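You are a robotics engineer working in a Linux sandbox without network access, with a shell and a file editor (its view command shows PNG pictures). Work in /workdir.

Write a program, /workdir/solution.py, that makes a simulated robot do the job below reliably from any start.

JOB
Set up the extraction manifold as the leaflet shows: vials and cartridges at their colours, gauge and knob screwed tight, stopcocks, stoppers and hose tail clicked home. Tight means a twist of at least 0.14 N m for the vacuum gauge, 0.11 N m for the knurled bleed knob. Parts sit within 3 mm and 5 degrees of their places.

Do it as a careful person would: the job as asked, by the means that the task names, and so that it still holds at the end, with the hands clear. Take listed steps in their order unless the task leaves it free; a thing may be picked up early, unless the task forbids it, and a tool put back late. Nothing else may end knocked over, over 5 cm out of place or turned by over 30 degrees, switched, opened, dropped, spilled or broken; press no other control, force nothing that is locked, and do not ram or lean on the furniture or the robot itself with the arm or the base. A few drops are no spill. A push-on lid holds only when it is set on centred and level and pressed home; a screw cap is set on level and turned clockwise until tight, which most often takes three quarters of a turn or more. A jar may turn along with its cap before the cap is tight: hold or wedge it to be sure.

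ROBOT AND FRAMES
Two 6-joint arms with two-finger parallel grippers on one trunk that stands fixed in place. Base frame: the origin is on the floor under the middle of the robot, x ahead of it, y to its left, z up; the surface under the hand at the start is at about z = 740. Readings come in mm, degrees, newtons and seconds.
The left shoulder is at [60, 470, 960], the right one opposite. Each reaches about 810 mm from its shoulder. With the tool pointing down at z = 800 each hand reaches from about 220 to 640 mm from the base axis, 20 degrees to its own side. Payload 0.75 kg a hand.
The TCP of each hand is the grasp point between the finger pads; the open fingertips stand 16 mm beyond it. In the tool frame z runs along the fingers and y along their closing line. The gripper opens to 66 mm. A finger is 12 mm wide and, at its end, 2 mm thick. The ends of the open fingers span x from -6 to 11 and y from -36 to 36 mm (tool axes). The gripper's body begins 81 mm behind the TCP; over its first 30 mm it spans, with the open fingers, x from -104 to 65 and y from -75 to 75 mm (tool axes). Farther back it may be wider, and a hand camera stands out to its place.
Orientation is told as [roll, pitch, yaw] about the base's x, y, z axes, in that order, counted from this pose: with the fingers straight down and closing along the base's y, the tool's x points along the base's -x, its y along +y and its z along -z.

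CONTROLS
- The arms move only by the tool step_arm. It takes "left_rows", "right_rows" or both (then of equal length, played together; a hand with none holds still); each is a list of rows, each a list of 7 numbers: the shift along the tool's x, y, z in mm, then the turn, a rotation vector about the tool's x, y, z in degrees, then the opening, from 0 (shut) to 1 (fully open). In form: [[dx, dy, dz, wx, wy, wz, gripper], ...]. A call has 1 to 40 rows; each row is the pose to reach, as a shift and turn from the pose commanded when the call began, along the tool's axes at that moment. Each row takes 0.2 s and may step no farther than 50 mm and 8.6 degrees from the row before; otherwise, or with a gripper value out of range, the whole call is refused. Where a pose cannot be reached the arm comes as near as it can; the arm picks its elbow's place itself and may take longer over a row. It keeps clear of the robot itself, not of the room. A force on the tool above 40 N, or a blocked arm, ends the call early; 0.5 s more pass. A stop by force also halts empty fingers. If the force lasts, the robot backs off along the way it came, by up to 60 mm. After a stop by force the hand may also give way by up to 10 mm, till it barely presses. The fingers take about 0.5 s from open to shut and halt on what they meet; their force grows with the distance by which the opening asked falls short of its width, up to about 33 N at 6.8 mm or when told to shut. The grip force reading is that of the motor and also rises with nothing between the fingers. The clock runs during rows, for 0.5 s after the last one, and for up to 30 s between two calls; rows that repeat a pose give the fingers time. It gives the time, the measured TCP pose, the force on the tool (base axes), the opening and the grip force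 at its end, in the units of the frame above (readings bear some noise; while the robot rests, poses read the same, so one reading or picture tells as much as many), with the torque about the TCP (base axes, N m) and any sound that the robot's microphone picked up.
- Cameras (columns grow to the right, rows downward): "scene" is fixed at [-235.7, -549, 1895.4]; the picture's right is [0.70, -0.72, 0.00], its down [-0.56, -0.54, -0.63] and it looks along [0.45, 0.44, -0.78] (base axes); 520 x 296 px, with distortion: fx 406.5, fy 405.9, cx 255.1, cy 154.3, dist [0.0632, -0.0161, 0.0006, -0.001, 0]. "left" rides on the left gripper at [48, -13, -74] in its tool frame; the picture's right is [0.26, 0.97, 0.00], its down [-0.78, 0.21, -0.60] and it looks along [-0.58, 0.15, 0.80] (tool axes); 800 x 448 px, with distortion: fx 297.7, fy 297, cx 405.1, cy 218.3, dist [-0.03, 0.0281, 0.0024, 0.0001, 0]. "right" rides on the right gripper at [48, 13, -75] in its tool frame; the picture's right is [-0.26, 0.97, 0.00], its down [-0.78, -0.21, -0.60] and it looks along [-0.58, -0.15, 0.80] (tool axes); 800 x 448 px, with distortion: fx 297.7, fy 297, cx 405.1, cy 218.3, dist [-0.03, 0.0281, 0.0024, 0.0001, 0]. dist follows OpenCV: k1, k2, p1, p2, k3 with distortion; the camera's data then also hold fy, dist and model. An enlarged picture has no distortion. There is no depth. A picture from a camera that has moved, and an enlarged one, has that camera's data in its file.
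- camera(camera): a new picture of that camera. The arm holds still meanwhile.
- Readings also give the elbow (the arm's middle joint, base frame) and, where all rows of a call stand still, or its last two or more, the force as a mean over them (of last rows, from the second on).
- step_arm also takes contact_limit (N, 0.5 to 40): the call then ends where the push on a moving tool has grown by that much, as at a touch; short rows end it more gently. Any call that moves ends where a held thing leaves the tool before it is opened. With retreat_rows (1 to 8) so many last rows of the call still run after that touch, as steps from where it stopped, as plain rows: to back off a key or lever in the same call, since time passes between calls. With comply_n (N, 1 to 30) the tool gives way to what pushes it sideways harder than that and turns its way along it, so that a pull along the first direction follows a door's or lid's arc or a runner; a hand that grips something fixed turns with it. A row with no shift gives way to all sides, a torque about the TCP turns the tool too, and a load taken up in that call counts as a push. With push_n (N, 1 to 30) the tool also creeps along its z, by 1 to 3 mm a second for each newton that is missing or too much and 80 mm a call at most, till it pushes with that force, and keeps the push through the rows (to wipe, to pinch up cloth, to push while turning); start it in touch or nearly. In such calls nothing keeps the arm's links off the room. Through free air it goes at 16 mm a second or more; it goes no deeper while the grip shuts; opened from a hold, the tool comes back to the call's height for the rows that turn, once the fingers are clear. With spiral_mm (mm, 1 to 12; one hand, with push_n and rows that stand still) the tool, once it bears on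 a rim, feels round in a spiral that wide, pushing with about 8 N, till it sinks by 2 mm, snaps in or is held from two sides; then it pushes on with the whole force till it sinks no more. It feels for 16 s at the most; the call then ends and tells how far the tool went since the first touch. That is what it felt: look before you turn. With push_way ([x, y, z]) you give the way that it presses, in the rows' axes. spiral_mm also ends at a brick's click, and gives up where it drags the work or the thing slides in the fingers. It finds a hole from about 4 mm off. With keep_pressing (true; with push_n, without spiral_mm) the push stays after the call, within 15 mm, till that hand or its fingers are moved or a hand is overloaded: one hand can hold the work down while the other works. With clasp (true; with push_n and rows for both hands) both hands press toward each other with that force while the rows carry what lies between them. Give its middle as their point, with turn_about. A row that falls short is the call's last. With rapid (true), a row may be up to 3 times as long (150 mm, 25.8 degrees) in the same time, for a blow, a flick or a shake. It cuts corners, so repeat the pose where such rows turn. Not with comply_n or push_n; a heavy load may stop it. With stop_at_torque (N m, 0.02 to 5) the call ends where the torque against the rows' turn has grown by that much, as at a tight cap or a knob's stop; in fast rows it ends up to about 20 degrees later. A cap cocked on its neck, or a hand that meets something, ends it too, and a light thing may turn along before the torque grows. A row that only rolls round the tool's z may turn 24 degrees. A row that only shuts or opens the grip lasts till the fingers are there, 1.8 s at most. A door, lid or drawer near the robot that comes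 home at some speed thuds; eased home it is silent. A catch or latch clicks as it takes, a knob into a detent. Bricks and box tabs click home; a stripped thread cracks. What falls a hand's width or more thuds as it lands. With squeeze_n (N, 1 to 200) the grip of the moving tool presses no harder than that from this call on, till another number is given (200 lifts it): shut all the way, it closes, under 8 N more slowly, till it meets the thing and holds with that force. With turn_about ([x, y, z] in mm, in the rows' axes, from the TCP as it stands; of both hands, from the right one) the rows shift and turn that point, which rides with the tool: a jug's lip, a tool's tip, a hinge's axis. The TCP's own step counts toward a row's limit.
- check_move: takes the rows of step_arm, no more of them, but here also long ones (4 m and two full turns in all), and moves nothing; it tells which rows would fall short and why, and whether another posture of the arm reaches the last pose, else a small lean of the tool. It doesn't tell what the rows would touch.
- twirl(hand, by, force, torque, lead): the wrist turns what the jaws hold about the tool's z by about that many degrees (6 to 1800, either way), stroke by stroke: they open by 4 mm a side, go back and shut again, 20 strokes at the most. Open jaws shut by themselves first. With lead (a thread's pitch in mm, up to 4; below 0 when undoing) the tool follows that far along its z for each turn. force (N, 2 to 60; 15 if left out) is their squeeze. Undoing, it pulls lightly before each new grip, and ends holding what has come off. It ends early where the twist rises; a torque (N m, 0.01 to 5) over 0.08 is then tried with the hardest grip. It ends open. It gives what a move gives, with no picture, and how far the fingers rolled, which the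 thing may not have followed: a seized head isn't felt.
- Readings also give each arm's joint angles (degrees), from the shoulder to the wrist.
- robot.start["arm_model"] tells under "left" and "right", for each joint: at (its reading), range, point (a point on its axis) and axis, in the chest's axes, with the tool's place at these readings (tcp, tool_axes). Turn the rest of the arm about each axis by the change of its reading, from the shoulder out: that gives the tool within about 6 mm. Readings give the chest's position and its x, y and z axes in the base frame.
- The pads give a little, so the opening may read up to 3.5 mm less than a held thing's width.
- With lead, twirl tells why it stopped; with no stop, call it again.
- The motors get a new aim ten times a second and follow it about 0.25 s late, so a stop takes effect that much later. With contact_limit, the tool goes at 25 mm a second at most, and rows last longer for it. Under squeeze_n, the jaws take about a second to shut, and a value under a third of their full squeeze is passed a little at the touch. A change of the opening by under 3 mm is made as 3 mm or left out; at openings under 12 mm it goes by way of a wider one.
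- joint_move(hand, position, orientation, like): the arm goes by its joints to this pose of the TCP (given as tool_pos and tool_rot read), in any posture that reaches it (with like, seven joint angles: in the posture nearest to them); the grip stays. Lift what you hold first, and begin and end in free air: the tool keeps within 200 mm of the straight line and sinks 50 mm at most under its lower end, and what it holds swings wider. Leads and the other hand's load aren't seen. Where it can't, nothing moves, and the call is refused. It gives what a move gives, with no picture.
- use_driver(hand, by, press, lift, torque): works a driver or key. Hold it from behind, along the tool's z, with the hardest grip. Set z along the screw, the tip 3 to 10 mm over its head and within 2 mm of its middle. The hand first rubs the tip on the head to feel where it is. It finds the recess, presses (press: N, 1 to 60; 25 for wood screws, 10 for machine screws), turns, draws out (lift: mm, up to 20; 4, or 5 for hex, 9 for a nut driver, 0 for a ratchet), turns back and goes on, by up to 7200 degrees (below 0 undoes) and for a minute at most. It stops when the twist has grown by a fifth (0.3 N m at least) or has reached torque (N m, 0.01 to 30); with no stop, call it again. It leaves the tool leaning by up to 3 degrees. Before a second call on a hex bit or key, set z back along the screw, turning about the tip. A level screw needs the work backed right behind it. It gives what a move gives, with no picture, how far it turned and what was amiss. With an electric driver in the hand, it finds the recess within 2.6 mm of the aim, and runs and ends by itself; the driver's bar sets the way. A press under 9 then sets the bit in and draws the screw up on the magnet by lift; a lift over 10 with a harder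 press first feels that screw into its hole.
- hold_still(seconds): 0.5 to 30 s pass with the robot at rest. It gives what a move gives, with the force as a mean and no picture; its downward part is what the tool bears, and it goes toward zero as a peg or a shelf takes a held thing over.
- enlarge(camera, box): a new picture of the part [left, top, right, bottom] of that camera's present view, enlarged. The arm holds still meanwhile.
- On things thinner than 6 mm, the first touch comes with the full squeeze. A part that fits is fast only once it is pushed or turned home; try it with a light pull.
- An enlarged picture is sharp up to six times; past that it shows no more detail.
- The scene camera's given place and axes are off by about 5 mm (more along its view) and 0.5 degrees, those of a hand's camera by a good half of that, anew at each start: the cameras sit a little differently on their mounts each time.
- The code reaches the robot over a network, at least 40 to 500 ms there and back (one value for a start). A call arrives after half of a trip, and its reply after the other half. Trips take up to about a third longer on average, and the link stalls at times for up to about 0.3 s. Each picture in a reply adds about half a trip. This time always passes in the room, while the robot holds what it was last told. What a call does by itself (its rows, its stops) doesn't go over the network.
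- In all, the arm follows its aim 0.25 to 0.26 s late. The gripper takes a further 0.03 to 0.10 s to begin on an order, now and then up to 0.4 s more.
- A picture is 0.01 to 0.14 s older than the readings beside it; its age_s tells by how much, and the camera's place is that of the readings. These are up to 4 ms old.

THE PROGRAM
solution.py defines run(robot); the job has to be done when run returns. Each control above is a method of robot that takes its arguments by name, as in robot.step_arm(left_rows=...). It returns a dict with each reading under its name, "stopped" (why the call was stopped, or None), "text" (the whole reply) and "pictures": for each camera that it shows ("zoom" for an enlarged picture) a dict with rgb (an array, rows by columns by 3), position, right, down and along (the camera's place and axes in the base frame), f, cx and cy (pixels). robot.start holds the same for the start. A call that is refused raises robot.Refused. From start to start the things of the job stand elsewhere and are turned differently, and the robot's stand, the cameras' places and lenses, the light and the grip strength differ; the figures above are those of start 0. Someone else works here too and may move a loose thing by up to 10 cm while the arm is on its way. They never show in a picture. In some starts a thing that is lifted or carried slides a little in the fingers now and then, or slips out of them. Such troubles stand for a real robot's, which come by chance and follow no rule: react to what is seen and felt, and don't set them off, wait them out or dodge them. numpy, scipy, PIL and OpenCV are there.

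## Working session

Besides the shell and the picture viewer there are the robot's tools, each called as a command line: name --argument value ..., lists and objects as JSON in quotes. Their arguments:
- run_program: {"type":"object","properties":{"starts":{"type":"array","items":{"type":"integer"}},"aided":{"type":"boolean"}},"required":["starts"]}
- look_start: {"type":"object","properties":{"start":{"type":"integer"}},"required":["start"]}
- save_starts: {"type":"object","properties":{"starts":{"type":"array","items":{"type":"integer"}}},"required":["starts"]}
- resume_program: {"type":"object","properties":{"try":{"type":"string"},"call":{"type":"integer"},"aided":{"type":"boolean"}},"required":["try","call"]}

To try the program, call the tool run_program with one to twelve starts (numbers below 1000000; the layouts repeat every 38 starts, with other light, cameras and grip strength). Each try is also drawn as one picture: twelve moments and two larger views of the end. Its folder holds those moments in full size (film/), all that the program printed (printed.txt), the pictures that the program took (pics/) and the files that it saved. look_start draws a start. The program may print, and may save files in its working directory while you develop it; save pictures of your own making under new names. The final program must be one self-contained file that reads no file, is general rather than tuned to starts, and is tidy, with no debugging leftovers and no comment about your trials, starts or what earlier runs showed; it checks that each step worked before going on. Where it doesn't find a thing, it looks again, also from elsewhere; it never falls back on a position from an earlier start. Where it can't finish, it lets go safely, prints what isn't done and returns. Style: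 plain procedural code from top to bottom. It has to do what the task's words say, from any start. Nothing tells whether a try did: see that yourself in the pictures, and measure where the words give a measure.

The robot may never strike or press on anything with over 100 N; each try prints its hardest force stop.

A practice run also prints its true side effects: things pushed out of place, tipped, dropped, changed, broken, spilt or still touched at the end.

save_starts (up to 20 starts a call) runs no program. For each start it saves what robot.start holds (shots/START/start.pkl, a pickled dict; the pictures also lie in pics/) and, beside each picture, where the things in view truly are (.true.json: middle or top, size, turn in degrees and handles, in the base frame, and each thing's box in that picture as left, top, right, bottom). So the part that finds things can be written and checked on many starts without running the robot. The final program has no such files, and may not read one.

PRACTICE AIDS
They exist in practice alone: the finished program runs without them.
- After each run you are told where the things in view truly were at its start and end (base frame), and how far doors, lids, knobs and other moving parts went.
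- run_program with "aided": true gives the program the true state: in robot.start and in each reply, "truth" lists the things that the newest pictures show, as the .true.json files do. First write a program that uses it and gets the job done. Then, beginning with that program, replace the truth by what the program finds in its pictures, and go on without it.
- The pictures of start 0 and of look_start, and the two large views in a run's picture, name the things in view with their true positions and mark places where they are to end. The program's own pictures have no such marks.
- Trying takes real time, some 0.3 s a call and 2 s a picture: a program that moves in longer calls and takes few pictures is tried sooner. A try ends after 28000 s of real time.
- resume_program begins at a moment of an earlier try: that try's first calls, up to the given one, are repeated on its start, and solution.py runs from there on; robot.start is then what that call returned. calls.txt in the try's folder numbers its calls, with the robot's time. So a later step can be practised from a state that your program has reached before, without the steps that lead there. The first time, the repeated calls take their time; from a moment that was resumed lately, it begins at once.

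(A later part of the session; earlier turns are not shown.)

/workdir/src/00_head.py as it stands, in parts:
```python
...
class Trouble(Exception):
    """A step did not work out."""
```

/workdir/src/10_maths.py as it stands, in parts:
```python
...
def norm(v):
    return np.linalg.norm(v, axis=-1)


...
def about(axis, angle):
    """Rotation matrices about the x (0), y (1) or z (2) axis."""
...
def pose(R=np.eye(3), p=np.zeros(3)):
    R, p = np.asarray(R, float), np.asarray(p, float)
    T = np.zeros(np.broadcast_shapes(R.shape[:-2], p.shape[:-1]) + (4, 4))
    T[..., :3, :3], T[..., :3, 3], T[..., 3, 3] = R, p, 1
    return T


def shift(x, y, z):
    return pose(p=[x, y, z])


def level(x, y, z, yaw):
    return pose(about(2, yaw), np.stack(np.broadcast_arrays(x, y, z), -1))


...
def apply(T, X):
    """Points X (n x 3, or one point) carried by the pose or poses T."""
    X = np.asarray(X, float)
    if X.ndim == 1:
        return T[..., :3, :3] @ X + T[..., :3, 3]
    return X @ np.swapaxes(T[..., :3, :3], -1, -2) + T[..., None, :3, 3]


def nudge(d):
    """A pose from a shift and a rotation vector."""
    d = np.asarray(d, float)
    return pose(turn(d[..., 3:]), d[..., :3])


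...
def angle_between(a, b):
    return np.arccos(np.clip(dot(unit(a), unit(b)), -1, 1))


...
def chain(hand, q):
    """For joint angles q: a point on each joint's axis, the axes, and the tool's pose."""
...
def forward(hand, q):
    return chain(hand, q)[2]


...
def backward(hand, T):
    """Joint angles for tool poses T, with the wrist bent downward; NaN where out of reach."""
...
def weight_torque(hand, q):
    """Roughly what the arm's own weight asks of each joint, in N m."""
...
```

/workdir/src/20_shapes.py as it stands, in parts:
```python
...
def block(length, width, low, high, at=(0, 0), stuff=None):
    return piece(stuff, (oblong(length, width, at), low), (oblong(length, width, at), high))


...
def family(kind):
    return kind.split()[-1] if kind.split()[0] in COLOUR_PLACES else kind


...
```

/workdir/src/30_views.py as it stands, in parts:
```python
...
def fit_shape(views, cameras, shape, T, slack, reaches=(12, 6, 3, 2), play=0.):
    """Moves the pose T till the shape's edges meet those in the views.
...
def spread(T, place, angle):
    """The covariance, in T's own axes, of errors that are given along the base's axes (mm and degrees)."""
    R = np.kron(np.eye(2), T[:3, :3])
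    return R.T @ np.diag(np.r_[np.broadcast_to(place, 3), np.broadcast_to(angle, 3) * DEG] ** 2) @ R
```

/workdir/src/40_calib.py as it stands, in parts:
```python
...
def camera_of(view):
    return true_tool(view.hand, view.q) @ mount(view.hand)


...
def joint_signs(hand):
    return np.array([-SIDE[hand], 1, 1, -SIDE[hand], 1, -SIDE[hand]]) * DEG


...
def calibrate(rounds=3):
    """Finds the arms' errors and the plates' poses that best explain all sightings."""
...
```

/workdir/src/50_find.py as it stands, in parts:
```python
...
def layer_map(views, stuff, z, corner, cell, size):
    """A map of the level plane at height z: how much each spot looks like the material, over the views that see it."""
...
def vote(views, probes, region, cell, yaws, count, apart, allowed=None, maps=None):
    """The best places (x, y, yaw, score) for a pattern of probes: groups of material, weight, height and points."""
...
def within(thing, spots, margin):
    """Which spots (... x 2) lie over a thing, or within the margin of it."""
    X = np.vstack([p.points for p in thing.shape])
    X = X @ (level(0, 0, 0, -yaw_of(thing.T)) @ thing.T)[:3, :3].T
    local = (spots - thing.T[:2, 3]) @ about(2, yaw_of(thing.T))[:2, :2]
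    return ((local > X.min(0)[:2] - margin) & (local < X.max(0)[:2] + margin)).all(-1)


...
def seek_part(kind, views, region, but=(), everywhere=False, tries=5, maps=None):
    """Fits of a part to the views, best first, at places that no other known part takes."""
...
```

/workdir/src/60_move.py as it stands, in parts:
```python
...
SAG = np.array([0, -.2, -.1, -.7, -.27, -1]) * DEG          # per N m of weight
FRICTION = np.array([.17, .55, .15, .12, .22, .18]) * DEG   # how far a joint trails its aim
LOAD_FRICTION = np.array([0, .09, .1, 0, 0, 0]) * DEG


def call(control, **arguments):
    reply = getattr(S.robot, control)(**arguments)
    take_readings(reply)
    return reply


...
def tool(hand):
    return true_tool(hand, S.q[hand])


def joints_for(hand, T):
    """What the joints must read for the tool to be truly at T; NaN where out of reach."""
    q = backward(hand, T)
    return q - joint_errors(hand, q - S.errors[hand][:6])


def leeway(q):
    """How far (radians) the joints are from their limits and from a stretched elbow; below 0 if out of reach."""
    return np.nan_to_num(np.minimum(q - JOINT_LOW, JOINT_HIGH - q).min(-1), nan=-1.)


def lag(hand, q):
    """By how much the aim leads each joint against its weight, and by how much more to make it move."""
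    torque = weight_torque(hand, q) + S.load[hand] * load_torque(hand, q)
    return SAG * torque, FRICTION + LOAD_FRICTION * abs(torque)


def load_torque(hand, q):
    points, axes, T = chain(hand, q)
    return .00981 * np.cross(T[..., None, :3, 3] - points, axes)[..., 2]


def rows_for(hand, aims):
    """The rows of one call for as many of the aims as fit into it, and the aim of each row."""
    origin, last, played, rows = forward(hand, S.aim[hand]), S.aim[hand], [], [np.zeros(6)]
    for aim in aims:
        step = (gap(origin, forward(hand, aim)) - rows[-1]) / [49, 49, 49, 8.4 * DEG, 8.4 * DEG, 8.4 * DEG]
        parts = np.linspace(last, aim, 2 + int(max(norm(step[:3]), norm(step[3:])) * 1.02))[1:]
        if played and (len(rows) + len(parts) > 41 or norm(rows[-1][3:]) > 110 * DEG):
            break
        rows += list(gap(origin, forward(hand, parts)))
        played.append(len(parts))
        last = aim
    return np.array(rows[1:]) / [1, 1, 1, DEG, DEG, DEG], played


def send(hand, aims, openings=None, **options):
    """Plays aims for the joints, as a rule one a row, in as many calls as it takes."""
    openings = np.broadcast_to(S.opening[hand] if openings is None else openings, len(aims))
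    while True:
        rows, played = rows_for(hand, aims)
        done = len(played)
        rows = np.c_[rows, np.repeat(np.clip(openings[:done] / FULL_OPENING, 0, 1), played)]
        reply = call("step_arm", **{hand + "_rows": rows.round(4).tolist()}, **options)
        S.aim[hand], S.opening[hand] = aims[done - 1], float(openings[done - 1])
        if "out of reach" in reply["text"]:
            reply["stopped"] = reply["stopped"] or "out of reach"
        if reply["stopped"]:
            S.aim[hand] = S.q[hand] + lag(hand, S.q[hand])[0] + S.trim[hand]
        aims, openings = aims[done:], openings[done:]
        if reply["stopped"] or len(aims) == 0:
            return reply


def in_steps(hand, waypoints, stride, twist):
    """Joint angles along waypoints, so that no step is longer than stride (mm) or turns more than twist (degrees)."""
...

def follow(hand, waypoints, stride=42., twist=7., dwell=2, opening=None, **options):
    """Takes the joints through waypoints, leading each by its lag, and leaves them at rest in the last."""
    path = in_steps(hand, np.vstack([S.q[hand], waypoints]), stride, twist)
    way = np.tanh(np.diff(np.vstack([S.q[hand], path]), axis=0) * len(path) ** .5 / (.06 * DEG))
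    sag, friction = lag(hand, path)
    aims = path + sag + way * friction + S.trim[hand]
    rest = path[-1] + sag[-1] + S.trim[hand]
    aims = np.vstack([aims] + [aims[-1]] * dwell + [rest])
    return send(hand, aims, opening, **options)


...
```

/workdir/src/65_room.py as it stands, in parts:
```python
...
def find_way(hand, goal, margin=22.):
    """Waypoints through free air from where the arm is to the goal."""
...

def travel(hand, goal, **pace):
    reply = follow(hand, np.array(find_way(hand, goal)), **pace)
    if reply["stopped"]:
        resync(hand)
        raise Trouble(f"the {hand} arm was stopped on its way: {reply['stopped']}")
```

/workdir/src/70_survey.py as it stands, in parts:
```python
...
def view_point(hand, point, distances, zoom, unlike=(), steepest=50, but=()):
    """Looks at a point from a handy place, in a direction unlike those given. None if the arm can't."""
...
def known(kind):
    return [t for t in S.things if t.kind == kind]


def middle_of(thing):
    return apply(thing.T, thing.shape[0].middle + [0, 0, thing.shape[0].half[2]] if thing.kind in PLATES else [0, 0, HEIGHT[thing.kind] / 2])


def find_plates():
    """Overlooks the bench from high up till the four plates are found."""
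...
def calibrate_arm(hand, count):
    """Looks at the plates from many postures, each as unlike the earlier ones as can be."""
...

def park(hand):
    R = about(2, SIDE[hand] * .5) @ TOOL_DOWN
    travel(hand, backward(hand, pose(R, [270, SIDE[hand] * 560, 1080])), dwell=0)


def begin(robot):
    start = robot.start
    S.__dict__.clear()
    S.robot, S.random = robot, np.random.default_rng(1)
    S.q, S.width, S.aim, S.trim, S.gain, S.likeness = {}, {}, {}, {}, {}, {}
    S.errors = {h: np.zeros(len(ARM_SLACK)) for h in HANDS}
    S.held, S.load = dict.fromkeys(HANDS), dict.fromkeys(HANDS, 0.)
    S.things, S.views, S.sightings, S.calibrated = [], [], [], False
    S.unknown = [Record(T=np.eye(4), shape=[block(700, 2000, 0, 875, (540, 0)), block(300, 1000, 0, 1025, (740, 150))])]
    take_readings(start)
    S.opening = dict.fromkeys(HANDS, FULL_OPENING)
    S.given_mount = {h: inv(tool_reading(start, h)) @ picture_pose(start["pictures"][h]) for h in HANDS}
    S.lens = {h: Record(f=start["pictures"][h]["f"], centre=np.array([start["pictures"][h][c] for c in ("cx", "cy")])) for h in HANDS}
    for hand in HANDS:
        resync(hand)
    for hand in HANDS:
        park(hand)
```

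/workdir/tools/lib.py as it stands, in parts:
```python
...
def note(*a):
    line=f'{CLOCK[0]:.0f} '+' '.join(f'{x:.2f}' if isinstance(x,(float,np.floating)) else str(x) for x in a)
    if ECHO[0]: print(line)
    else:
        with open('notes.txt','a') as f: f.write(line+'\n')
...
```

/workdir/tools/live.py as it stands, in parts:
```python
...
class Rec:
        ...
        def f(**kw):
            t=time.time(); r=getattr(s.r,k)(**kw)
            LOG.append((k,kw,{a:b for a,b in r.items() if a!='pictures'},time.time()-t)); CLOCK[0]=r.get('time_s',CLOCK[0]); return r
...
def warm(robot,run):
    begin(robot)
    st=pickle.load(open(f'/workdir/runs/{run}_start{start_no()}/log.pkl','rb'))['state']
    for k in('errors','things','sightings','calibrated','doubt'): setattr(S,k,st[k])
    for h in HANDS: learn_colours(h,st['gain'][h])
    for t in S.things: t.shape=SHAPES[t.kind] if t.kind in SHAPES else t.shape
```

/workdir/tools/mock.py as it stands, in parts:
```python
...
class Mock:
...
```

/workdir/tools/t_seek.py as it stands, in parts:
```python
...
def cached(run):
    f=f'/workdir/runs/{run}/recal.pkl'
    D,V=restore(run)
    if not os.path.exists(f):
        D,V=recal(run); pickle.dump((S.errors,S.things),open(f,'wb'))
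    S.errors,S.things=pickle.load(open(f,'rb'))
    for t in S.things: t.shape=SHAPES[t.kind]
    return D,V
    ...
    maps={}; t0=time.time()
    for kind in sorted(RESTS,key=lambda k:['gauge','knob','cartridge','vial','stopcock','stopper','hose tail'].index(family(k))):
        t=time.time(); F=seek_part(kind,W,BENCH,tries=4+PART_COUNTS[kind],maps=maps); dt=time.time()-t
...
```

View /workdir/v/m.png

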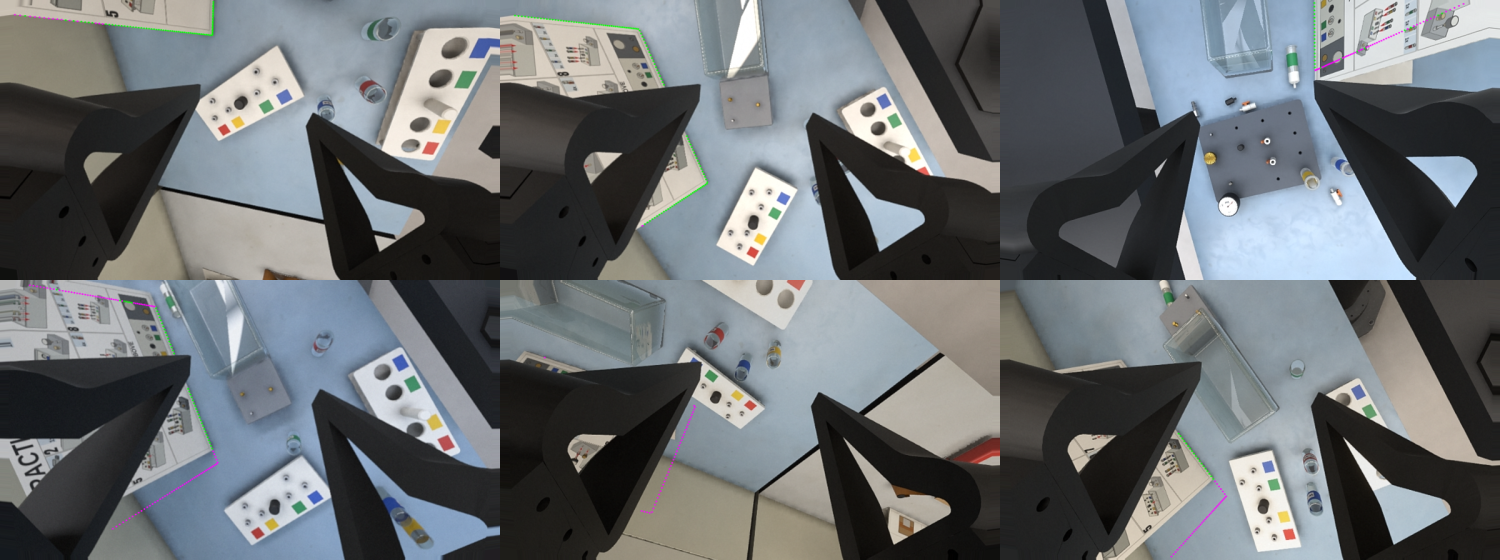

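```bash
cd /workdir && python - <<'E'
import re
p='src/60_move.py'; s=open(p).read()
s=s.replace('''LOAD_FRICTION = np.array([0, .09, .1, 0, 0, 0]) * DEG
''','''LOAD_FRICTION = np.array([0, .09, .1, 0, 0, 0]) * DEG
GIVE = np.array([.35, .32, .11, 1., .35, 2.]) * DEG         # per N m that the tool exerts
''')
a=s.index('def lag('); b=s.index('def rows_for')
s=s[:a]+'''def lag(hand, q):
    """By how much the aim leads each joint against its weight, and by how much more to make it move."""
    torque, load = weight_torque(hand, q), S.load[hand] * 9.81 * down_torque(hand, q)
    trim = S.trim[hand]
    return SAG * torque - GIVE * load + trim.mean(0), FRICTION + LOAD_FRICTION * abs(torque + load) + (trim[1] - trim[0]) / 2


def down_torque(hand, q, point=np.zeros(3)):
    """The joints' torques (N m) for one newton downward at a point of the tool."""
    points, axes, T = chain(hand, q)
    return .001 * np.cross(apply(T, point)[..., None, :] - points, axes)[..., 2]


'''+s[b:]
s=s.replace("S.aim[hand] = S.q[hand] + lag(hand, S.q[hand])[0] + S.trim[hand]","S.aim[hand] = S.q[hand] + lag(hand, S.q[hand])[0]")
a=s.index('def follow(')
s=s[:a]+'''def headings(start, path):
    """For each step of a path, which way each joint last had to move: -1, 0 or 1."""
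    way, ways = np.zeros(6), []
    for q in path:
        moves = abs(q - start) > FRICTION / 8
        way, start = np.where(moves, np.sign(q - start), way), np.where(moves, q, start)
        ways.append(way)
    return np.array(ways)


def follow(hand, waypoints, stride=42., twist=7., dwell=2, opening=None, learn=True, **options):
    """Takes the joints through waypoints, leading each by its lag, and leaves them at rest in the last."""
    path = in_steps(hand, np.vstack([S.q[hand], waypoints]), stride, twist)
    way = headings(S.q[hand], path)
    sag, friction = lag(hand, path)
    aims = path + sag + way * friction
    reply = send(hand, np.vstack([aims] + [aims[-1]] * dwell + [path[-1] + sag[-1]]), opening, **options)
    if learn and dwell > 1 and not reply["stopped"]:
        short = np.clip(path[-1] - S.q[hand], -FRICTION, FRICTION) * (way[-1] == [[-1], [1]])
        S.trim[hand] = np.clip(S.trim[hand] + .7 * short, -2 * FRICTION, 2 * FRICTION)
    return reply


def line_to(hand, T):
    """Waypoints that take the tool to T in a straight line."""
    way = gap(tool(hand), T)
    shares = np.linspace(0, 1, 2 + int(max(norm(way[:3]) / 12, norm(way[3:]) / (8 * DEG))))[1:]
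    q = joints_for(hand, tool(hand) @ nudge(shares[:, None] * way))
    if not np.isfinite(q).all() or abs(np.diff(np.vstack([S.q[hand], q]), axis=0)).max() > 60 * DEG:
        raise Trouble(f"the {hand} arm cannot go straight there")
    return q


def glide(hand, T, stride=10., **options):
    reply = follow(hand, line_to(hand, T), stride, 4., **options)
    if reply["stopped"]:
        raise Trouble(f"the {hand} hand was stopped: {reply['stopped']}")
    return reply


def resync(hand):
    """Gives the arm an absolute aim again, where it stands in free air."""
    S.aim[hand] = S.q[hand] + lag(hand, S.q[hand])[0]
    T = forward(hand, S.aim[hand])
    angles = Rotation.from_matrix(T[:3, :3] @ TOOL_DOWN).as_euler("xyz", degrees=True)
    try:
        call("joint_move", hand=hand, position=T[:3, 3].tolist(), orientation=angles.tolist(),
             like=np.insert(S.aim[hand] / joint_signs(hand), 2, 0).tolist())
    except S.robot.Refused:
        pass


def arrive(hand, T, within=.5, point=np.zeros(3), tries=6):
    """Corrects the joints till a point of the tool is where the tool's pose T has it."""
    for _ in range(tries):
        miss = apply(T, point) - apply(tool(hand), point)
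        note("  arrive", miss)
        if norm(miss * [1, 1, .5]) < within:
            break
        glide(hand, T, dwell=3)


def bear_down(hand, T, force, point=np.zeros(3), rows=5, dwell=3, **options):
    """Aims the tool at T, and beyond that by as much as makes a point of it press straight down with this force."""
    path = np.linspace(S.q[hand], joints_for(hand, T), rows + 1)[1:]
    if not np.isfinite(path).all():
        raise Trouble(f"the {hand} arm cannot reach there")
    sag, friction = lag(hand, path)
    sinking = joints_for(hand, shift(0, 0, -1) @ T) - path[-1]
    aims = path + sag + np.tanh(sinking / (.02 * DEG)) * friction + force * GIVE * down_torque(hand, path, point)
    aims = S.aim[hand] + (aims[-1] - S.aim[hand]) * np.linspace(0, 1, rows + 1)[1:, None]
    return send(hand, np.vstack([aims] + [aims[-1]] * dwell), **options)


def ease(hand, opening=None, rows=3, **options):
    """Lets the arm stand without pushing, and then sets the fingers."""
    aim = S.q[hand] + lag(hand, S.q[hand])[0]
    first = 2 if abs(aim - S.aim[hand]).max() > .8 * DEG else 0
    openings = [S.opening[hand]] * first + [S.opening[hand] if opening is None else opening] * rows
    return send(hand, np.array([aim] * len(openings)), np.array(openings), **options)
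'''
open(p,'w').write(s)

p='src/70_survey.py'; s=open(p).read()
s=s.replace("S.q, S.width, S.aim, S.trim, S.gain, S.likeness = {}, {}, {}, {}, {}, {}","S.q, S.width, S.aim, S.gain, S.likeness = {}, {}, {}, {}, {}\n    S.trim = {h: np.zeros((2, 6)) for h in HANDS}")
open(p,'w').write(s)

p='src/65_room.py'; s=open(p).read()
s=s.replace('''def travel(hand, goal, **pace):
    reply = follow(hand, np.array(find_way(hand, goal)), **pace)''','''def travel(hand, goal, **pace):
    if leeway(goal) < -3 * DEG:
        raise Trouble(f"out of the {hand} arm's reach")
    reply = follow(hand, np.array(find_way(hand, goal)), **pace)''')
open(p,'w').write(s)
E
cat > src/72_parts.py <<'E'


# ------------------------------------------------------------------ keeping track of the parts

SEARCH_ORDER = ["gauge", "knob", "cartridge", "vial", "stopcock", "stopper", "hose tail"]
ZONES = {"left": [(330, 260), (500, 300), (480, 520), (300, 720), (480, 740)],
         "right": [(300, -60), (470, 0), (620, -60), (620, -270), (460, -330), (290, -310)]}


def activate(hand):
    """Gets the other arm out of the way."""
    if norm(tool(OTHER[hand])[:3, 3] - PARKING[OTHER[hand]]) > 40:
        park(OTHER[hand])


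def nearest_hand(point):
    """The hand that is at work, if it can look at the point closely; else the nearer one."""
    distance = {h: norm((point - SHOULDER[h])[:2]) - 90 * (norm(tool(h)[:3, 3] - PARKING[h]) > 40) for h in HANDS}
    return min(HANDS, key=distance.get)


def overlook(hand, spots, distances=(300, 380)):
    activate(hand)
    views = [view_point(hand, np.array([*spot, TABLE + 20]), distances, 1.8, steepest=35) for spot in spots]
    return [v for v in views if v]


def close_views(point, count=2, zoom=3.5, but=(), distances=(170, 240)):
    first = nearest_hand(point)
    for hand in (first, OTHER[first]):
        activate(hand)
        views = []
        for _ in range(count):
            view = view_point(hand, point, distances, zoom, [v.sight for v in views], 55, but)
            views += [view] if view else []
        if views:
            return views
    return []


def find_leaflet(views):
    """Puts the leaflet's stand among the things to keep clear of."""
    probes = [(stuff, weight, z + TABLE, points) for stuff, weight, z, points in PATTERNS["leaflet"]]
    fits = []
    for x, y, yaw, _ in vote(views, probes, np.array([[560, -300], [880, 560.]]), 5, np.arange(-130, -49, 3) * DEG, 3, 40):
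        T = level(x, y, TABLE + 132.3, yaw) @ pose(LEAFLET_LEAN)
        fits.append(fit_shape(views, [camera_of(v) for v in views], SHAPES["leaflet"], T, spread(T, [25, 25, 2], [1, 1, 5]), (30, 16, 8, 4, 3), 3))
    best = max(fits, key=lambda f: f.share * f.counts.sum() ** .3)
    note("leaflet", best.share, best.counts, best.T[:3, 3], best.T[:3, 2])
    if best.share > .4:
        S.things.append(Record(kind="leaflet", T=best.T, shape=SHAPES["leaflet"]))
    return best.share > .4


def take_fit(thing, fit):
    thing.T, thing.mode, thing.floor = fit.T, fit.mode, fit.height
    note("seen", thing.kind, fit.mode.name, fit.rating, middle_of(thing).round(), round(angle_between(fit.T[:3, 2], EZ) / DEG))


def inspect(kind, point, but=()):
    """The fit of a part to close views of a place, or None if it isn't there."""
    views = close_views(point, zoom=2.4 if HEIGHT[kind] > 50 else 3.5, but=but)
    fits = seek_part(kind, views, point[:2] + [[-36], [36]], but, True, 2) if views else []
    note("  inspect", kind, point.round(), [(f.mode.name, round(float(f.rating), 2)) for f in fits[:3]])
    return fits[0] if fits and fits[0].rating > .42 else None


def missing():
    kinds = sorted(RESTS, key=lambda kind: SEARCH_ORDER.index(family(kind)))
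    return [kind for kind in kinds if len(known(kind)) < PART_COUNTS[kind]]


def collect_parts(views, region, sure):
    """Adds the missing parts that the views show; fits that are rated under sure get a close look."""
    maps, doubtful = {}, []

    def vacant(fit):
        middle = apply(fit.T, [0, 0, HEIGHT[fit.kind] / 2])
        return fit.kind in missing() and not any(within(t, middle[:2], 3) for t in S.things if t.kind in RESTS)

    def add(fit, kind):
        S.things.append(Record(kind=kind, shape=SHAPES[kind], home=None))
        take_fit(S.things[-1], fit)

    for kind in missing():
        for fit in seek_part(kind, views, region, everywhere=sure > 1, tries=4 + PART_COUNTS[kind], maps=maps):
            fit.kind = kind
            if fit.rating > sure and vacant(fit):
                add(fit, kind)
            elif fit.rating > .17:
                doubtful.append(fit)
    tried = []
    for fit in sorted(doubtful, key=lambda f: -f.rating):
        point = apply(fit.T, [0, 0, HEIGHT[fit.kind] / 2])
        earlier = [p for kind, p in tried if kind == fit.kind]
        if vacant(fit) and len(earlier) < 2 + PART_COUNTS[fit.kind] and all(norm(p - point) > 25 for p in earlier):
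            tried.append((fit.kind, point))
            closer = inspect(fit.kind, point)
            if closer:
                add(closer, fit.kind)


def search(near=None):
    """Looks for the missing parts: first near a place, then all over the bench."""
    for attempt in range(0 if near is not None else 2, 5):
        if not missing():
            return
        if attempt < 2:
            size = 130 + 110 * attempt
            spots = near[:2] + CIRCLE[S.random.integers(9)::12 - 3 * attempt] * size * .5
            views, region = overlook(nearest_hand(near), spots, (260, 340)), np.clip(near[:2] + [[-size], [size]], *BENCH)
        else:
            views = [v for h in HANDS for v in overlook(h, ZONES[h] + S.random.normal(0, 35, (len(ZONES[h]), 2)), (260, 340))]
            region = BENCH
        collect_parts(views, region, 2)


def survey():
    """Finds all things, and learns on the way where the hands and cameras truly are."""
    find_plates()
    far_views = []
    for hand, count in (("left", 12), ("right", 10)):
        activate(hand)
        calibrate_arm(hand, count)
        S.views += overlook(hand, ZONES[hand])
        for y in (110 * SIDE[hand], 280 * SIDE[hand]):
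            far_views.append(view_point(hand, np.array([700., 170 + y, 880]), (380, 480), 1, steepest=75, but=S.unknown))
    S.calibrated = True
    calibrate(5)
    for plate in S.things:
        plate.T = plate.stay.T
    note("misfit", np.percentile([s.misfit for s in S.sightings], [50, 80, 100]))
    if find_leaflet([v for v in far_views if v]):
        S.unknown[0].shape.pop()
    S.unknown[0].shape[0] = block(700, 2000, 0, TABLE + 95, (540, 0))
    S.bare = {stuff: layer_map(S.views, stuff, z, BENCH[0], 4, (175, 378))[0] for stuff, z in (("table", TABLE), ("tray", TABLE + TRAY_TOP))}
    collect_parts(S.views, BENCH, .55)
    S.views = []
    search()
    if not missing():
        S.unknown[0].shape.pop(0)
        S.unknown = [t for t in S.unknown if t.shape]
E
python - <<'E'
p='/workdir/src/70_survey.py'; s=open(p).read()
s=s.replace('''def park(hand):
    R = about(2, SIDE[hand] * .5) @ TOOL_DOWN
    travel(hand, backward(hand, pose(R, [270, SIDE[hand] * 560, 1080])), dwell=0)''','''PARKING = {hand: np.array([270., 560 * SIDE[hand], 1080]) for hand in HANDS}


def park(hand):
    travel(hand, joints_for(hand, pose(about(2, SIDE[hand] * .5) @ TOOL_DOWN, PARKING[hand])), dwell=0)''')
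open(p,'w').write(s)
p='/workdir/tools/live.py'; s=open(p).read()
s=s.replace("for k in('errors','things','sightings','calibrated','doubt'): setattr(S,k,st[k])","for k in('errors','things','sightings','calibrated','doubt','unknown','bare'): setattr(S,k,st[k])")
open(p,'w').write(s)
E
cat > solution.py <<'E'
import sys; sys.path.insert(0,'/workdir/tools')
from live import *
@guarded
def run(robot):
    begin(robot); survey(); print('missing',missing())
E
python - <<'E'
import sys; sys.path.insert(0,'/workdir/tools')
from mock import *
from t_seek import cached
import lib
D,V=cached('014_start0'); st=dict(S.__dict__); m=Mock(0); begin(m)
for k in('errors','things','sightings','gain','likeness'): setattr(S,k,st[k])
S.views=[v for v in V if not v.tag and v.f<600]
lib.find_plates=lambda:None; lib.sight_plate=lambda *a:None; lib.search=lambda:None
t=time.time(); lib.survey(); print(missing(),time.time()-t,m.t)
E
```

```text
0 misfit [ 2.73  4.5  32.75]
0 leaflet 0.18 [ 35  19 147 153] [ 583.17 -216.28  872.72] [-0.88 -0.02  0.47]
0 seen gauge inverted 0.79 [ 247. -289.  759.] 180
0 seen knob upright 0.87 [ 283. -168.  772.] 1
0 seen red cartridge plugged 0.87 [ 442. -129.  791.] 0
0 seen blue cartridge upright 0.62 [ 535. -160.  783.] 1
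0 seen red vial upright 0.91 [377. 504. 786.] 1
0 seen yellow vial upright 0.62 [404. 661. 786.] 0
0 seen stopcock lying 0.86 [ 556. -345.  746.] 88
0 seen stopcock plugged 0.84 [ 379. -169.  770.] 0
0 seen stopcock plugged 0.84 [386. -81. 768.] 0
0 seen stopcock plugged 0.81 [ 382. -125.  769.] 0
0 seen stopper plugged 0.80 [325. -77. 763.] 0
0 seen stopper plugged 0.79 [ 322. -120.  764.] 0
0 seen hose tail leaning 0.71 [259. -78. 765.] 94
0   inspect green cartridge [542. -93. 784.] []
0   inspect yellow cartridge [ 667. -164.  785.] []
['yellow cartridge', 'green cartridge', 'green vial', 'blue vial'] 49.725290060043335 194.59999999999835
```

run_program --starts '[0,7,30,8,21,14]' --aided true

```text
start 0: the program ran to its end; ended at 434 s after 188 calls; force stops 0; side effects: none; picture: runs/018_start0/film.png
truly, at the start (base frame, mm): glass manifold chamber middle [436.0, 187.0, 797.0], turned 65.0 degrees; vial carrier middle [283.0, 522.0, 788.0], turned -91.0 degrees; manifold cover middle [618.0, 541.0, 772.0], turned -147.0 degrees; red collection vial middle [382.0, 501.0, 786.0], turned 145.0 degrees; red extraction cartridge middle [442.0, -133.0, 790.0], turned -95.0 degrees; yellow collection vial middle [409.0, 657.0, 786.0], turned 171.0 degrees; yellow extraction cartridge middle [667.0, -170.0, 782.0], turned 42.0 degrees; green collection vial middle [391.0, 412.0, 786.0], turned -88.0 degrees; green extraction cartridge middle [544.0, -97.0, 782.0], turned -31.0 degrees; blue collection vial middle [448.0, 540.0, 786.0], turned -27.0 degrees; blue extraction cartridge middle [535.0, -164.0, 782.0], turned -137.0 degrees; stopcock middle [382.0, -84.0, 769.0], turned -95.0 degrees; stopcock middle [378.0, -127.0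, 769.0], turned -95.0 degrees; stopcock middle [375.0, -171.0, 769.0], turned -95.0 degrees; stopcock middle [556.0, -351.0, 745.0], turned -31.0 degrees; port stopper middle [326.0, -79.0, 763.0], turned -95.0 degrees
truly, at the end (base frame, mm): glass manifold chamber middle [436.0, 187.0, 797.0], turned 65.0 degrees; vial carrier middle [283.0, 522.0, 788.0], turned -91.0 degrees; manifold cover middle [618.0, 541.0, 772.0], turned -147.0 degrees; red collection vial middle [382.0, 501.0, 786.0], turned 145.0 degrees; red extraction cartridge middle [442.0, -133.0, 790.0], turned -95.0 degrees; yellow collection vial middle [409.0, 657.0, 786.0], turned 171.0 degrees; yellow extraction cartridge middle [667.0, -170.0, 782.0], turned 42.0 degrees; green collection vial middle [391.0, 412.0, 786.0], turned -88.0 degrees; green extraction cartridge middle [544.0, -97.0, 782.0], turned -31.0 degrees; blue collection vial middle [448.0, 540.0, 786.0], turned -27.0 degrees; blue extraction cartridge middle [535.0, -164.0, 782.0], turned -137.0 degrees; stopcock middle [382.0, -84.0, 769.0], turned -95.0 degrees; stopcock middle [378.0, -127.0, 769.0], turned -95.0 degrees; stopcock middle [375.0, -171.0, 769.0], turned -95.0 degrees; stopcock middle [556.0, -351.0, 745.0], turned -31.0 degrees; port stopper middle [326.0, -79.0, 763.0], turned -95.0 degrees
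missing ['green vial']
cpu 55 calls 188

start 7: the program ran to its end; ended at 485 s after 196 calls; force stops 0; side effects: none; picture: runs/018_start7/film.png
truly, at the start (base frame, mm): glass manifold chamber middle [466.0, 190.0, 797.0], turned 81.0 degrees; vial carrier middle [277.0, 497.0, 788.0], turned -94.0 degrees; manifold cover middle [598.0, 540.0, 772.0], turned -175.0 degrees; red collection vial middle [331.0, 306.0, 786.0], turned 161.0 degrees; red extraction cartridge middle [596.0, -146.0, 782.0], turned -31.0 degrees; yellow collection vial middle [383.0, 694.0, 786.0], turned -167.0 degrees; yellow extraction cartridge middle [505.0, -221.0, 790.0], turned -90.0 degrees; green collection vial middle [480.0, 438.0, 786.0], turned 24.0 degrees; green extraction cartridge middle [536.0, 2.0, 752.0], turned -6.0 degrees; blue collection vial middle [391.0, 642.0, 786.0], turned -112.0 degrees; blue extraction cartridge middle [573.0, -215.0, 782.0], turned 83.0 degrees; stopcock middle [419.0, -48.0, 745.0], turned 92.0 degrees; stopcock middle [441.0, -133.0, 769.0], turned -90.0 degrees; stopcock middle [441.0, -177.0, 769.0], turned -90.0 degrees; stopcock middle [559.0, -289.0, 745.0], turned 14.0 degrees; port stopper middle [387.0, -27.0, 746.0], turned 10.0 degrees
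truly, at the end (base frame, mm): glass manifold chamber middle [466.0, 190.0, 797.0], turned 81.0 degrees; vial carrier middle [277.0, 497.0, 788.0], turned -94.0 degrees; manifold cover middle [598.0, 540.0, 772.0], turned -175.0 degrees; red collection vial middle [331.0, 306.0, 786.0], turned 161.0 degrees; red extraction cartridge middle [596.0, -146.0, 782.0], turned -31.0 degrees; yellow collection vial middle [383.0, 694.0, 786.0], turned -167.0 degrees; yellow extraction cartridge middle [505.0, -221.0, 790.0], turned -90.0 degrees; green collection vial middle [480.0, 438.0, 786.0], turned 24.0 degrees; green extraction cartridge middle [536.0, 2.0, 752.0], turned -6.0 degrees; blue collection vial middle [391.0, 642.0, 786.0], turned -112.0 degrees; blue extraction cartridge middle [573.0, -215.0, 782.0], turned 83.0 degrees; stopcock middle [559.0, -289.0, 745.0], turned 14.0 degrees; vacuum gauge middle [332.0, -243.0, 776.0], turned -178.0 degrees; knurled bleed knob middle [316.0, -138.0, 770.0], turned 163.0 degrees; hose tail middle [299.0, -22.0, 747.0], turned 168.0 degrees; leaflet middle [715.0, 131.0, 873.0], turned -104.0 degrees
missing ['yellow vial']
cpu 55 calls 196

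start 30: the program ran to its end; ended at 538 s after 230 calls; force stops 0; side effects: none; picture: runs/018_start30/film.png
truly, at the start (base frame, mm): glass manifold chamber middle [542.0, 192.0, 797.0], turned -82.0 degrees; vial carrier middle [338.0, 483.0, 788.0], turned -88.0 degrees; manifold cover middle [598.0, 540.0, 772.0], turned -101.0 degrees; red collection vial middle [455.0, 484.0, 786.0], turned -14.0 degrees; red extraction cartridge middle [555.0, -133.0, 790.0], turned -90.0 degrees; yellow collection vial middle [425.0, 603.0, 786.0], turned -9.0 degrees; yellow extraction cartridge middle [562.0, -299.0, 782.0], turned 50.0 degrees; green collection vial middle [394.0, 301.0, 786.0], turned 9.0 degrees; green extraction cartridge middle [582.0, -23.0, 752.0], turned -5.0 degrees; blue collection vial middle [485.0, 562.0, 786.0], turned 34.0 degrees; blue extraction cartridge middle [615.0, -184.0, 782.0], turned -85.0 degrees; stopcock middle [491.0, -41.0, 745.0], turned 163.0 degrees; stopcock middle [491.0, -133.0, 769.0], turned -90.0 degrees; stopcock middle [491.0, -177.0, 769.0], turned -90.0 degrees; stopcock middle [491.0, -221.0, 769.0], turned -90.0 degrees; port stopper middle [407.0, -8.0, 746.0], turned 177.0 degrees
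truly, at the end (base frame, mm): glass manifold chamber middle [542.0, 192.0, 797.0], turned -82.0 degrees; vial carrier middle [338.0, 483.0, 788.0], turned -88.0 degrees; manifold cover middle [598.0, 540.0, 772.0], turned -101.0 degrees; red collection vial middle [455.0, 484.0, 786.0], turned -14.0 degrees; red extraction cartridge middle [555.0, -133.0, 790.0], turned -90.0 degrees; yellow collection vial middle [425.0, 603.0, 786.0], turned -9.0 degrees; yellow extraction cartridge middle [562.0, -299.0, 782.0], turned 50.0 degrees; green collection vial middle [394.0, 301.0, 786.0], turned 9.0 degrees; green extraction cartridge middle [582.0, -23.0, 752.0], turned -5.0 degrees; blue collection vial middle [485.0, 562.0, 786.0], turned 34.0 degrees; blue extraction cartridge middle [615.0, -184.0, 782.0], turned -85.0 degrees; stopcock middle [491.0, -41.0, 745.0], turned 163.0 degrees; stopcock middle [491.0, -133.0, 769.0], turned -90.0 degrees; stopcock middle [491.0, -177.0, 769.0], turned -90.0 degrees; stopcock middle [491.0, -221.0, 769.0], turned -90.0 degrees; port stopper middle [407.0, -8.0, 746.0], turned 177.0 degrees
missing ['red vial', 'blue vial']
cpu 61 calls 230

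start 8: the program ran to its end; ended at 224 s after 103 calls; force stops 0; side effects: none; picture: runs/018_start8/film.png
truly, at the start (base frame, mm): glass manifold chamber middle [415.0, 192.0, 797.0], turned -54.0 degrees; vial carrier middle [282.0, 512.0, 788.0], turned -99.0 degrees; manifold cover middle [554.0, 517.0, 772.0], turned -67.0 degrees; red collection vial middle [376.0, 505.0, 786.0], turned -95.0 degrees; red extraction cartridge middle [619.0, -148.0, 782.0], turned -47.0 degrees; yellow collection vial middle [525.0, 706.0, 786.0], turned 165.0 degrees; yellow extraction cartridge middle [427.0, -326.0, 752.0], turned 173.0 degrees; green collection vial middle [391.0, 402.0, 786.0], turned -106.0 degrees; blue collection vial middle [409.0, 592.0, 786.0], turned -9.0 degrees; blue extraction cartridge middle [434.0, -193.0, 790.0], turned -92.0 degrees; stopcock middle [417.0, -30.0, 745.0], turned -130.0 degrees; stopcock middle [372.0, -147.0, 769.0], turned -92.0 degrees; stopcock middle [370.0, -191.0, 769.0], turned -92.0 degrees; stopcock middle [369.0, -235.0, 769.0], turned -92.0 degrees; port stopper middle [329.0, -42.0, 746.0], turned -151.0 degrees; vacuum gauge middle [241.0, -275.0, 760.0], turned 100.0 degrees
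truly, at the end (base frame, mm): glass manifold chamber middle [415.0, 192.0, 797.0], turned -54.0 degrees; vial carrier middle [282.0, 512.0, 788.0], turned -99.0 degrees; manifold cover middle [554.0, 517.0, 772.0], turned -67.0 degrees; red collection vial middle [376.0, 505.0, 786.0], turned -95.0 degrees; red extraction cartridge middle [619.0, -148.0, 782.0], turned -47.0 degrees; yellow collection vial middle [525.0, 706.0, 786.0], turned 165.0 degrees; yellow extraction cartridge middle [427.0, -326.0, 752.0], turned 173.0 degrees; green collection vial middle [391.0, 402.0, 786.0], turned -106.0 degrees; green extraction cartridge middle [565.0, -12.0, 782.0], turned 82.0 degrees; blue collection vial middle [409.0, 592.0, 786.0], turned -9.0 degrees; blue extraction cartridge middle [434.0, -193.0, 790.0], turned -92.0 degrees; vacuum gauge middle [241.0, -275.0, 760.0], turned 100.0 degrees; knurled bleed knob middle [258.0, -151.0, 770.0], turned -92.0 degrees; hose tail middle [248.0, -22.0, 747.0], turned 153.0 degrees
missing []
cpu 40 calls 103

start 21: the program ran to its end; ended at 414 s after 195 calls; force stops 0; side effects: none; picture: runs/018_start21/film.png
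truly, at the start (base frame, mm): glass manifold chamber middle [552.0, 135.0, 797.0], turned -80.0 degrees; vial carrier middle [340.0, 420.0, 788.0], turned -94.0 degrees; manifold cover middle [736.0, 495.0, 772.0], turned 141.0 degrees; red collection vial middle [565.0, 407.0, 786.0], turned -102.0 degrees; red extraction cartridge middle [578.0, -81.0, 782.0], turned -41.0 degrees; yellow collection vial middle [556.0, 533.0, 786.0], turned -119.0 degrees; yellow extraction cartridge middle [630.0, -149.0, 782.0], turned -79.0 degrees; green collection vial middle [433.0, 303.0, 786.0], turned 59.0 degrees; green extraction cartridge middle [519.0, -78.0, 782.0], turned 95.0 degrees; blue collection vial middle [480.0, 462.0, 786.0], turned -147.0 degrees; blue extraction cartridge middle [555.0, -227.0, 790.0], turned -90.0 degrees; stopcock middle [491.0, -139.0, 769.0], turned -90.0 degrees; stopcock middle [491.0, -183.0, 769.0], turned -90.0 degrees; stopcock middle [491.0, -227.0, 769.0], turned -90.0 degrees; stopcock middle [469.0, -337.0, 745.0], turned 100.0 degrees; port stopper middle [425.0, -33.0, 746.0], turned 94.0 degrees
truly, at the end (base frame, mm): glass manifold chamber middle [552.0, 135.0, 797.0], turned -80.0 degrees; vial carrier middle [340.0, 420.0, 788.0], turned -94.0 degrees; manifold cover middle [736.0, 495.0, 772.0], turned 141.0 degrees; red collection vial middle [565.0, 407.0, 786.0], turned -102.0 degrees; red extraction cartridge middle [578.0, -81.0, 782.0], turned -41.0 degrees; yellow collection vial middle [556.0, 533.0, 786.0], turned -119.0 degrees; yellow extraction cartridge middle [630.0, -149.0, 782.0], turned -79.0 degrees; green collection vial middle [433.0, 303.0, 786.0], turned 59.0 degrees; green extraction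 cartridge middle [519.0, -78.0, 782.0], turned 95.0 degrees; blue collection vial middle [480.0, 462.0, 786.0], turned -147.0 degrees; blue extraction cartridge middle [555.0, -227.0, 790.0], turned -90.0 degrees; stopcock middle [491.0, -139.0, 769.0], turned -90.0 degrees; stopcock middle [491.0, -183.0, 769.0], turned -90.0 degrees; stopcock middle [491.0, -227.0, 769.0], turned -90.0 degrees; stopcock middle [469.0, -337.0, 745.0], turned 100.0 degrees; port stopper middle [425.0, -33.0, 746.0], turned 94.0 degrees
missing ['red vial', 'yellow vial']
cpu 53 calls 195

start 14: the program ran to its end; ended at 505 s after 206 calls; force stops 0; side effects: none; picture: runs/018_start14/film.png
truly, at the start (base frame, mm): glass manifold chamber middle [334.0, 300.0, 797.0], turned -125.0 degrees; vial carrier middle [251.0, 618.0, 788.0], turned -97.0 degrees; manifold cover middle [470.0, 610.0, 772.0], turned -90.0 degrees; red collection vial middle [349.0, 568.0, 786.0], turned -88.0 degrees; red extraction cartridge middle [544.0, 107.0, 782.0], turned -92.0 degrees; yellow collection vial middle [354.0, 783.0, 786.0], turned 20.0 degrees; yellow extraction cartridge middle [513.0, -148.0, 782.0], turned -156.0 degrees; green collection vial middle [362.0, 509.0, 786.0], turned -92.0 degrees; green extraction cartridge middle [423.0, -2.0, 790.0], turned -89.0 degrees; blue collection vial middle [359.0, 629.0, 786.0], turned 60.0 degrees; blue extraction cartridge middle [425.0, -90.0, 790.0], turned -89.0 degrees; stopcock middle [290.0, 75.0, 745.0], turned -129.0 degrees; stopcock middle [360.0, -48.0, 769.0], turned -89.0 degrees; stopcock middle [361.0, -91.0, 769.0], turned -89.0 degrees; stopcock middle [362.0, -135.0, 769.0], turned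 -89.0 degrees; port stopper middle [303.0, -5.0, 763.0], turned -89.0 degrees
truly, at the end (base frame, mm): glass manifold chamber middle [334.0, 300.0, 797.0], turned -125.0 degrees; vial carrier middle [251.0, 618.0, 788.0], turned -97.0 degrees; manifold cover middle [470.0, 610.0, 772.0], turned -90.0 degrees; red collection vial middle [349.0, 568.0, 786.0], turned -88.0 degrees; red extraction cartridge middle [544.0, 107.0, 782.0], turned -92.0 degrees; yellow collection vial middle [354.0, 783.0, 786.0], turned 20.0 degrees; yellow extraction cartridge middle [513.0, -148.0, 782.0], turned -156.0 degrees; green collection vial middle [362.0, 509.0, 786.0], turned -92.0 degrees; green extraction cartridge middle [423.0, -2.0, 790.0], turned -89.0 degrees; blue collection vial middle [359.0, 629.0, 786.0], turned 60.0 degrees; blue extraction cartridge middle [425.0, -90.0, 790.0], turned -89.0 degrees; stopcock middle [290.0, 75.0, 745.0], turned -129.0 degrees; stopcock middle [360.0, -48.0, 769.0], turned -89.0 degrees; stopcock middle [361.0, -91.0, 769.0], turned -89.0 degrees; stopcock middle [362.0, -135.0, 769.0], turned -89.0 degrees; port stopper middle [303.0, -5.0, 763.0], turned -89.0 degrees
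missing ['green vial', 'blue vial']
cpu 58 calls 206
```

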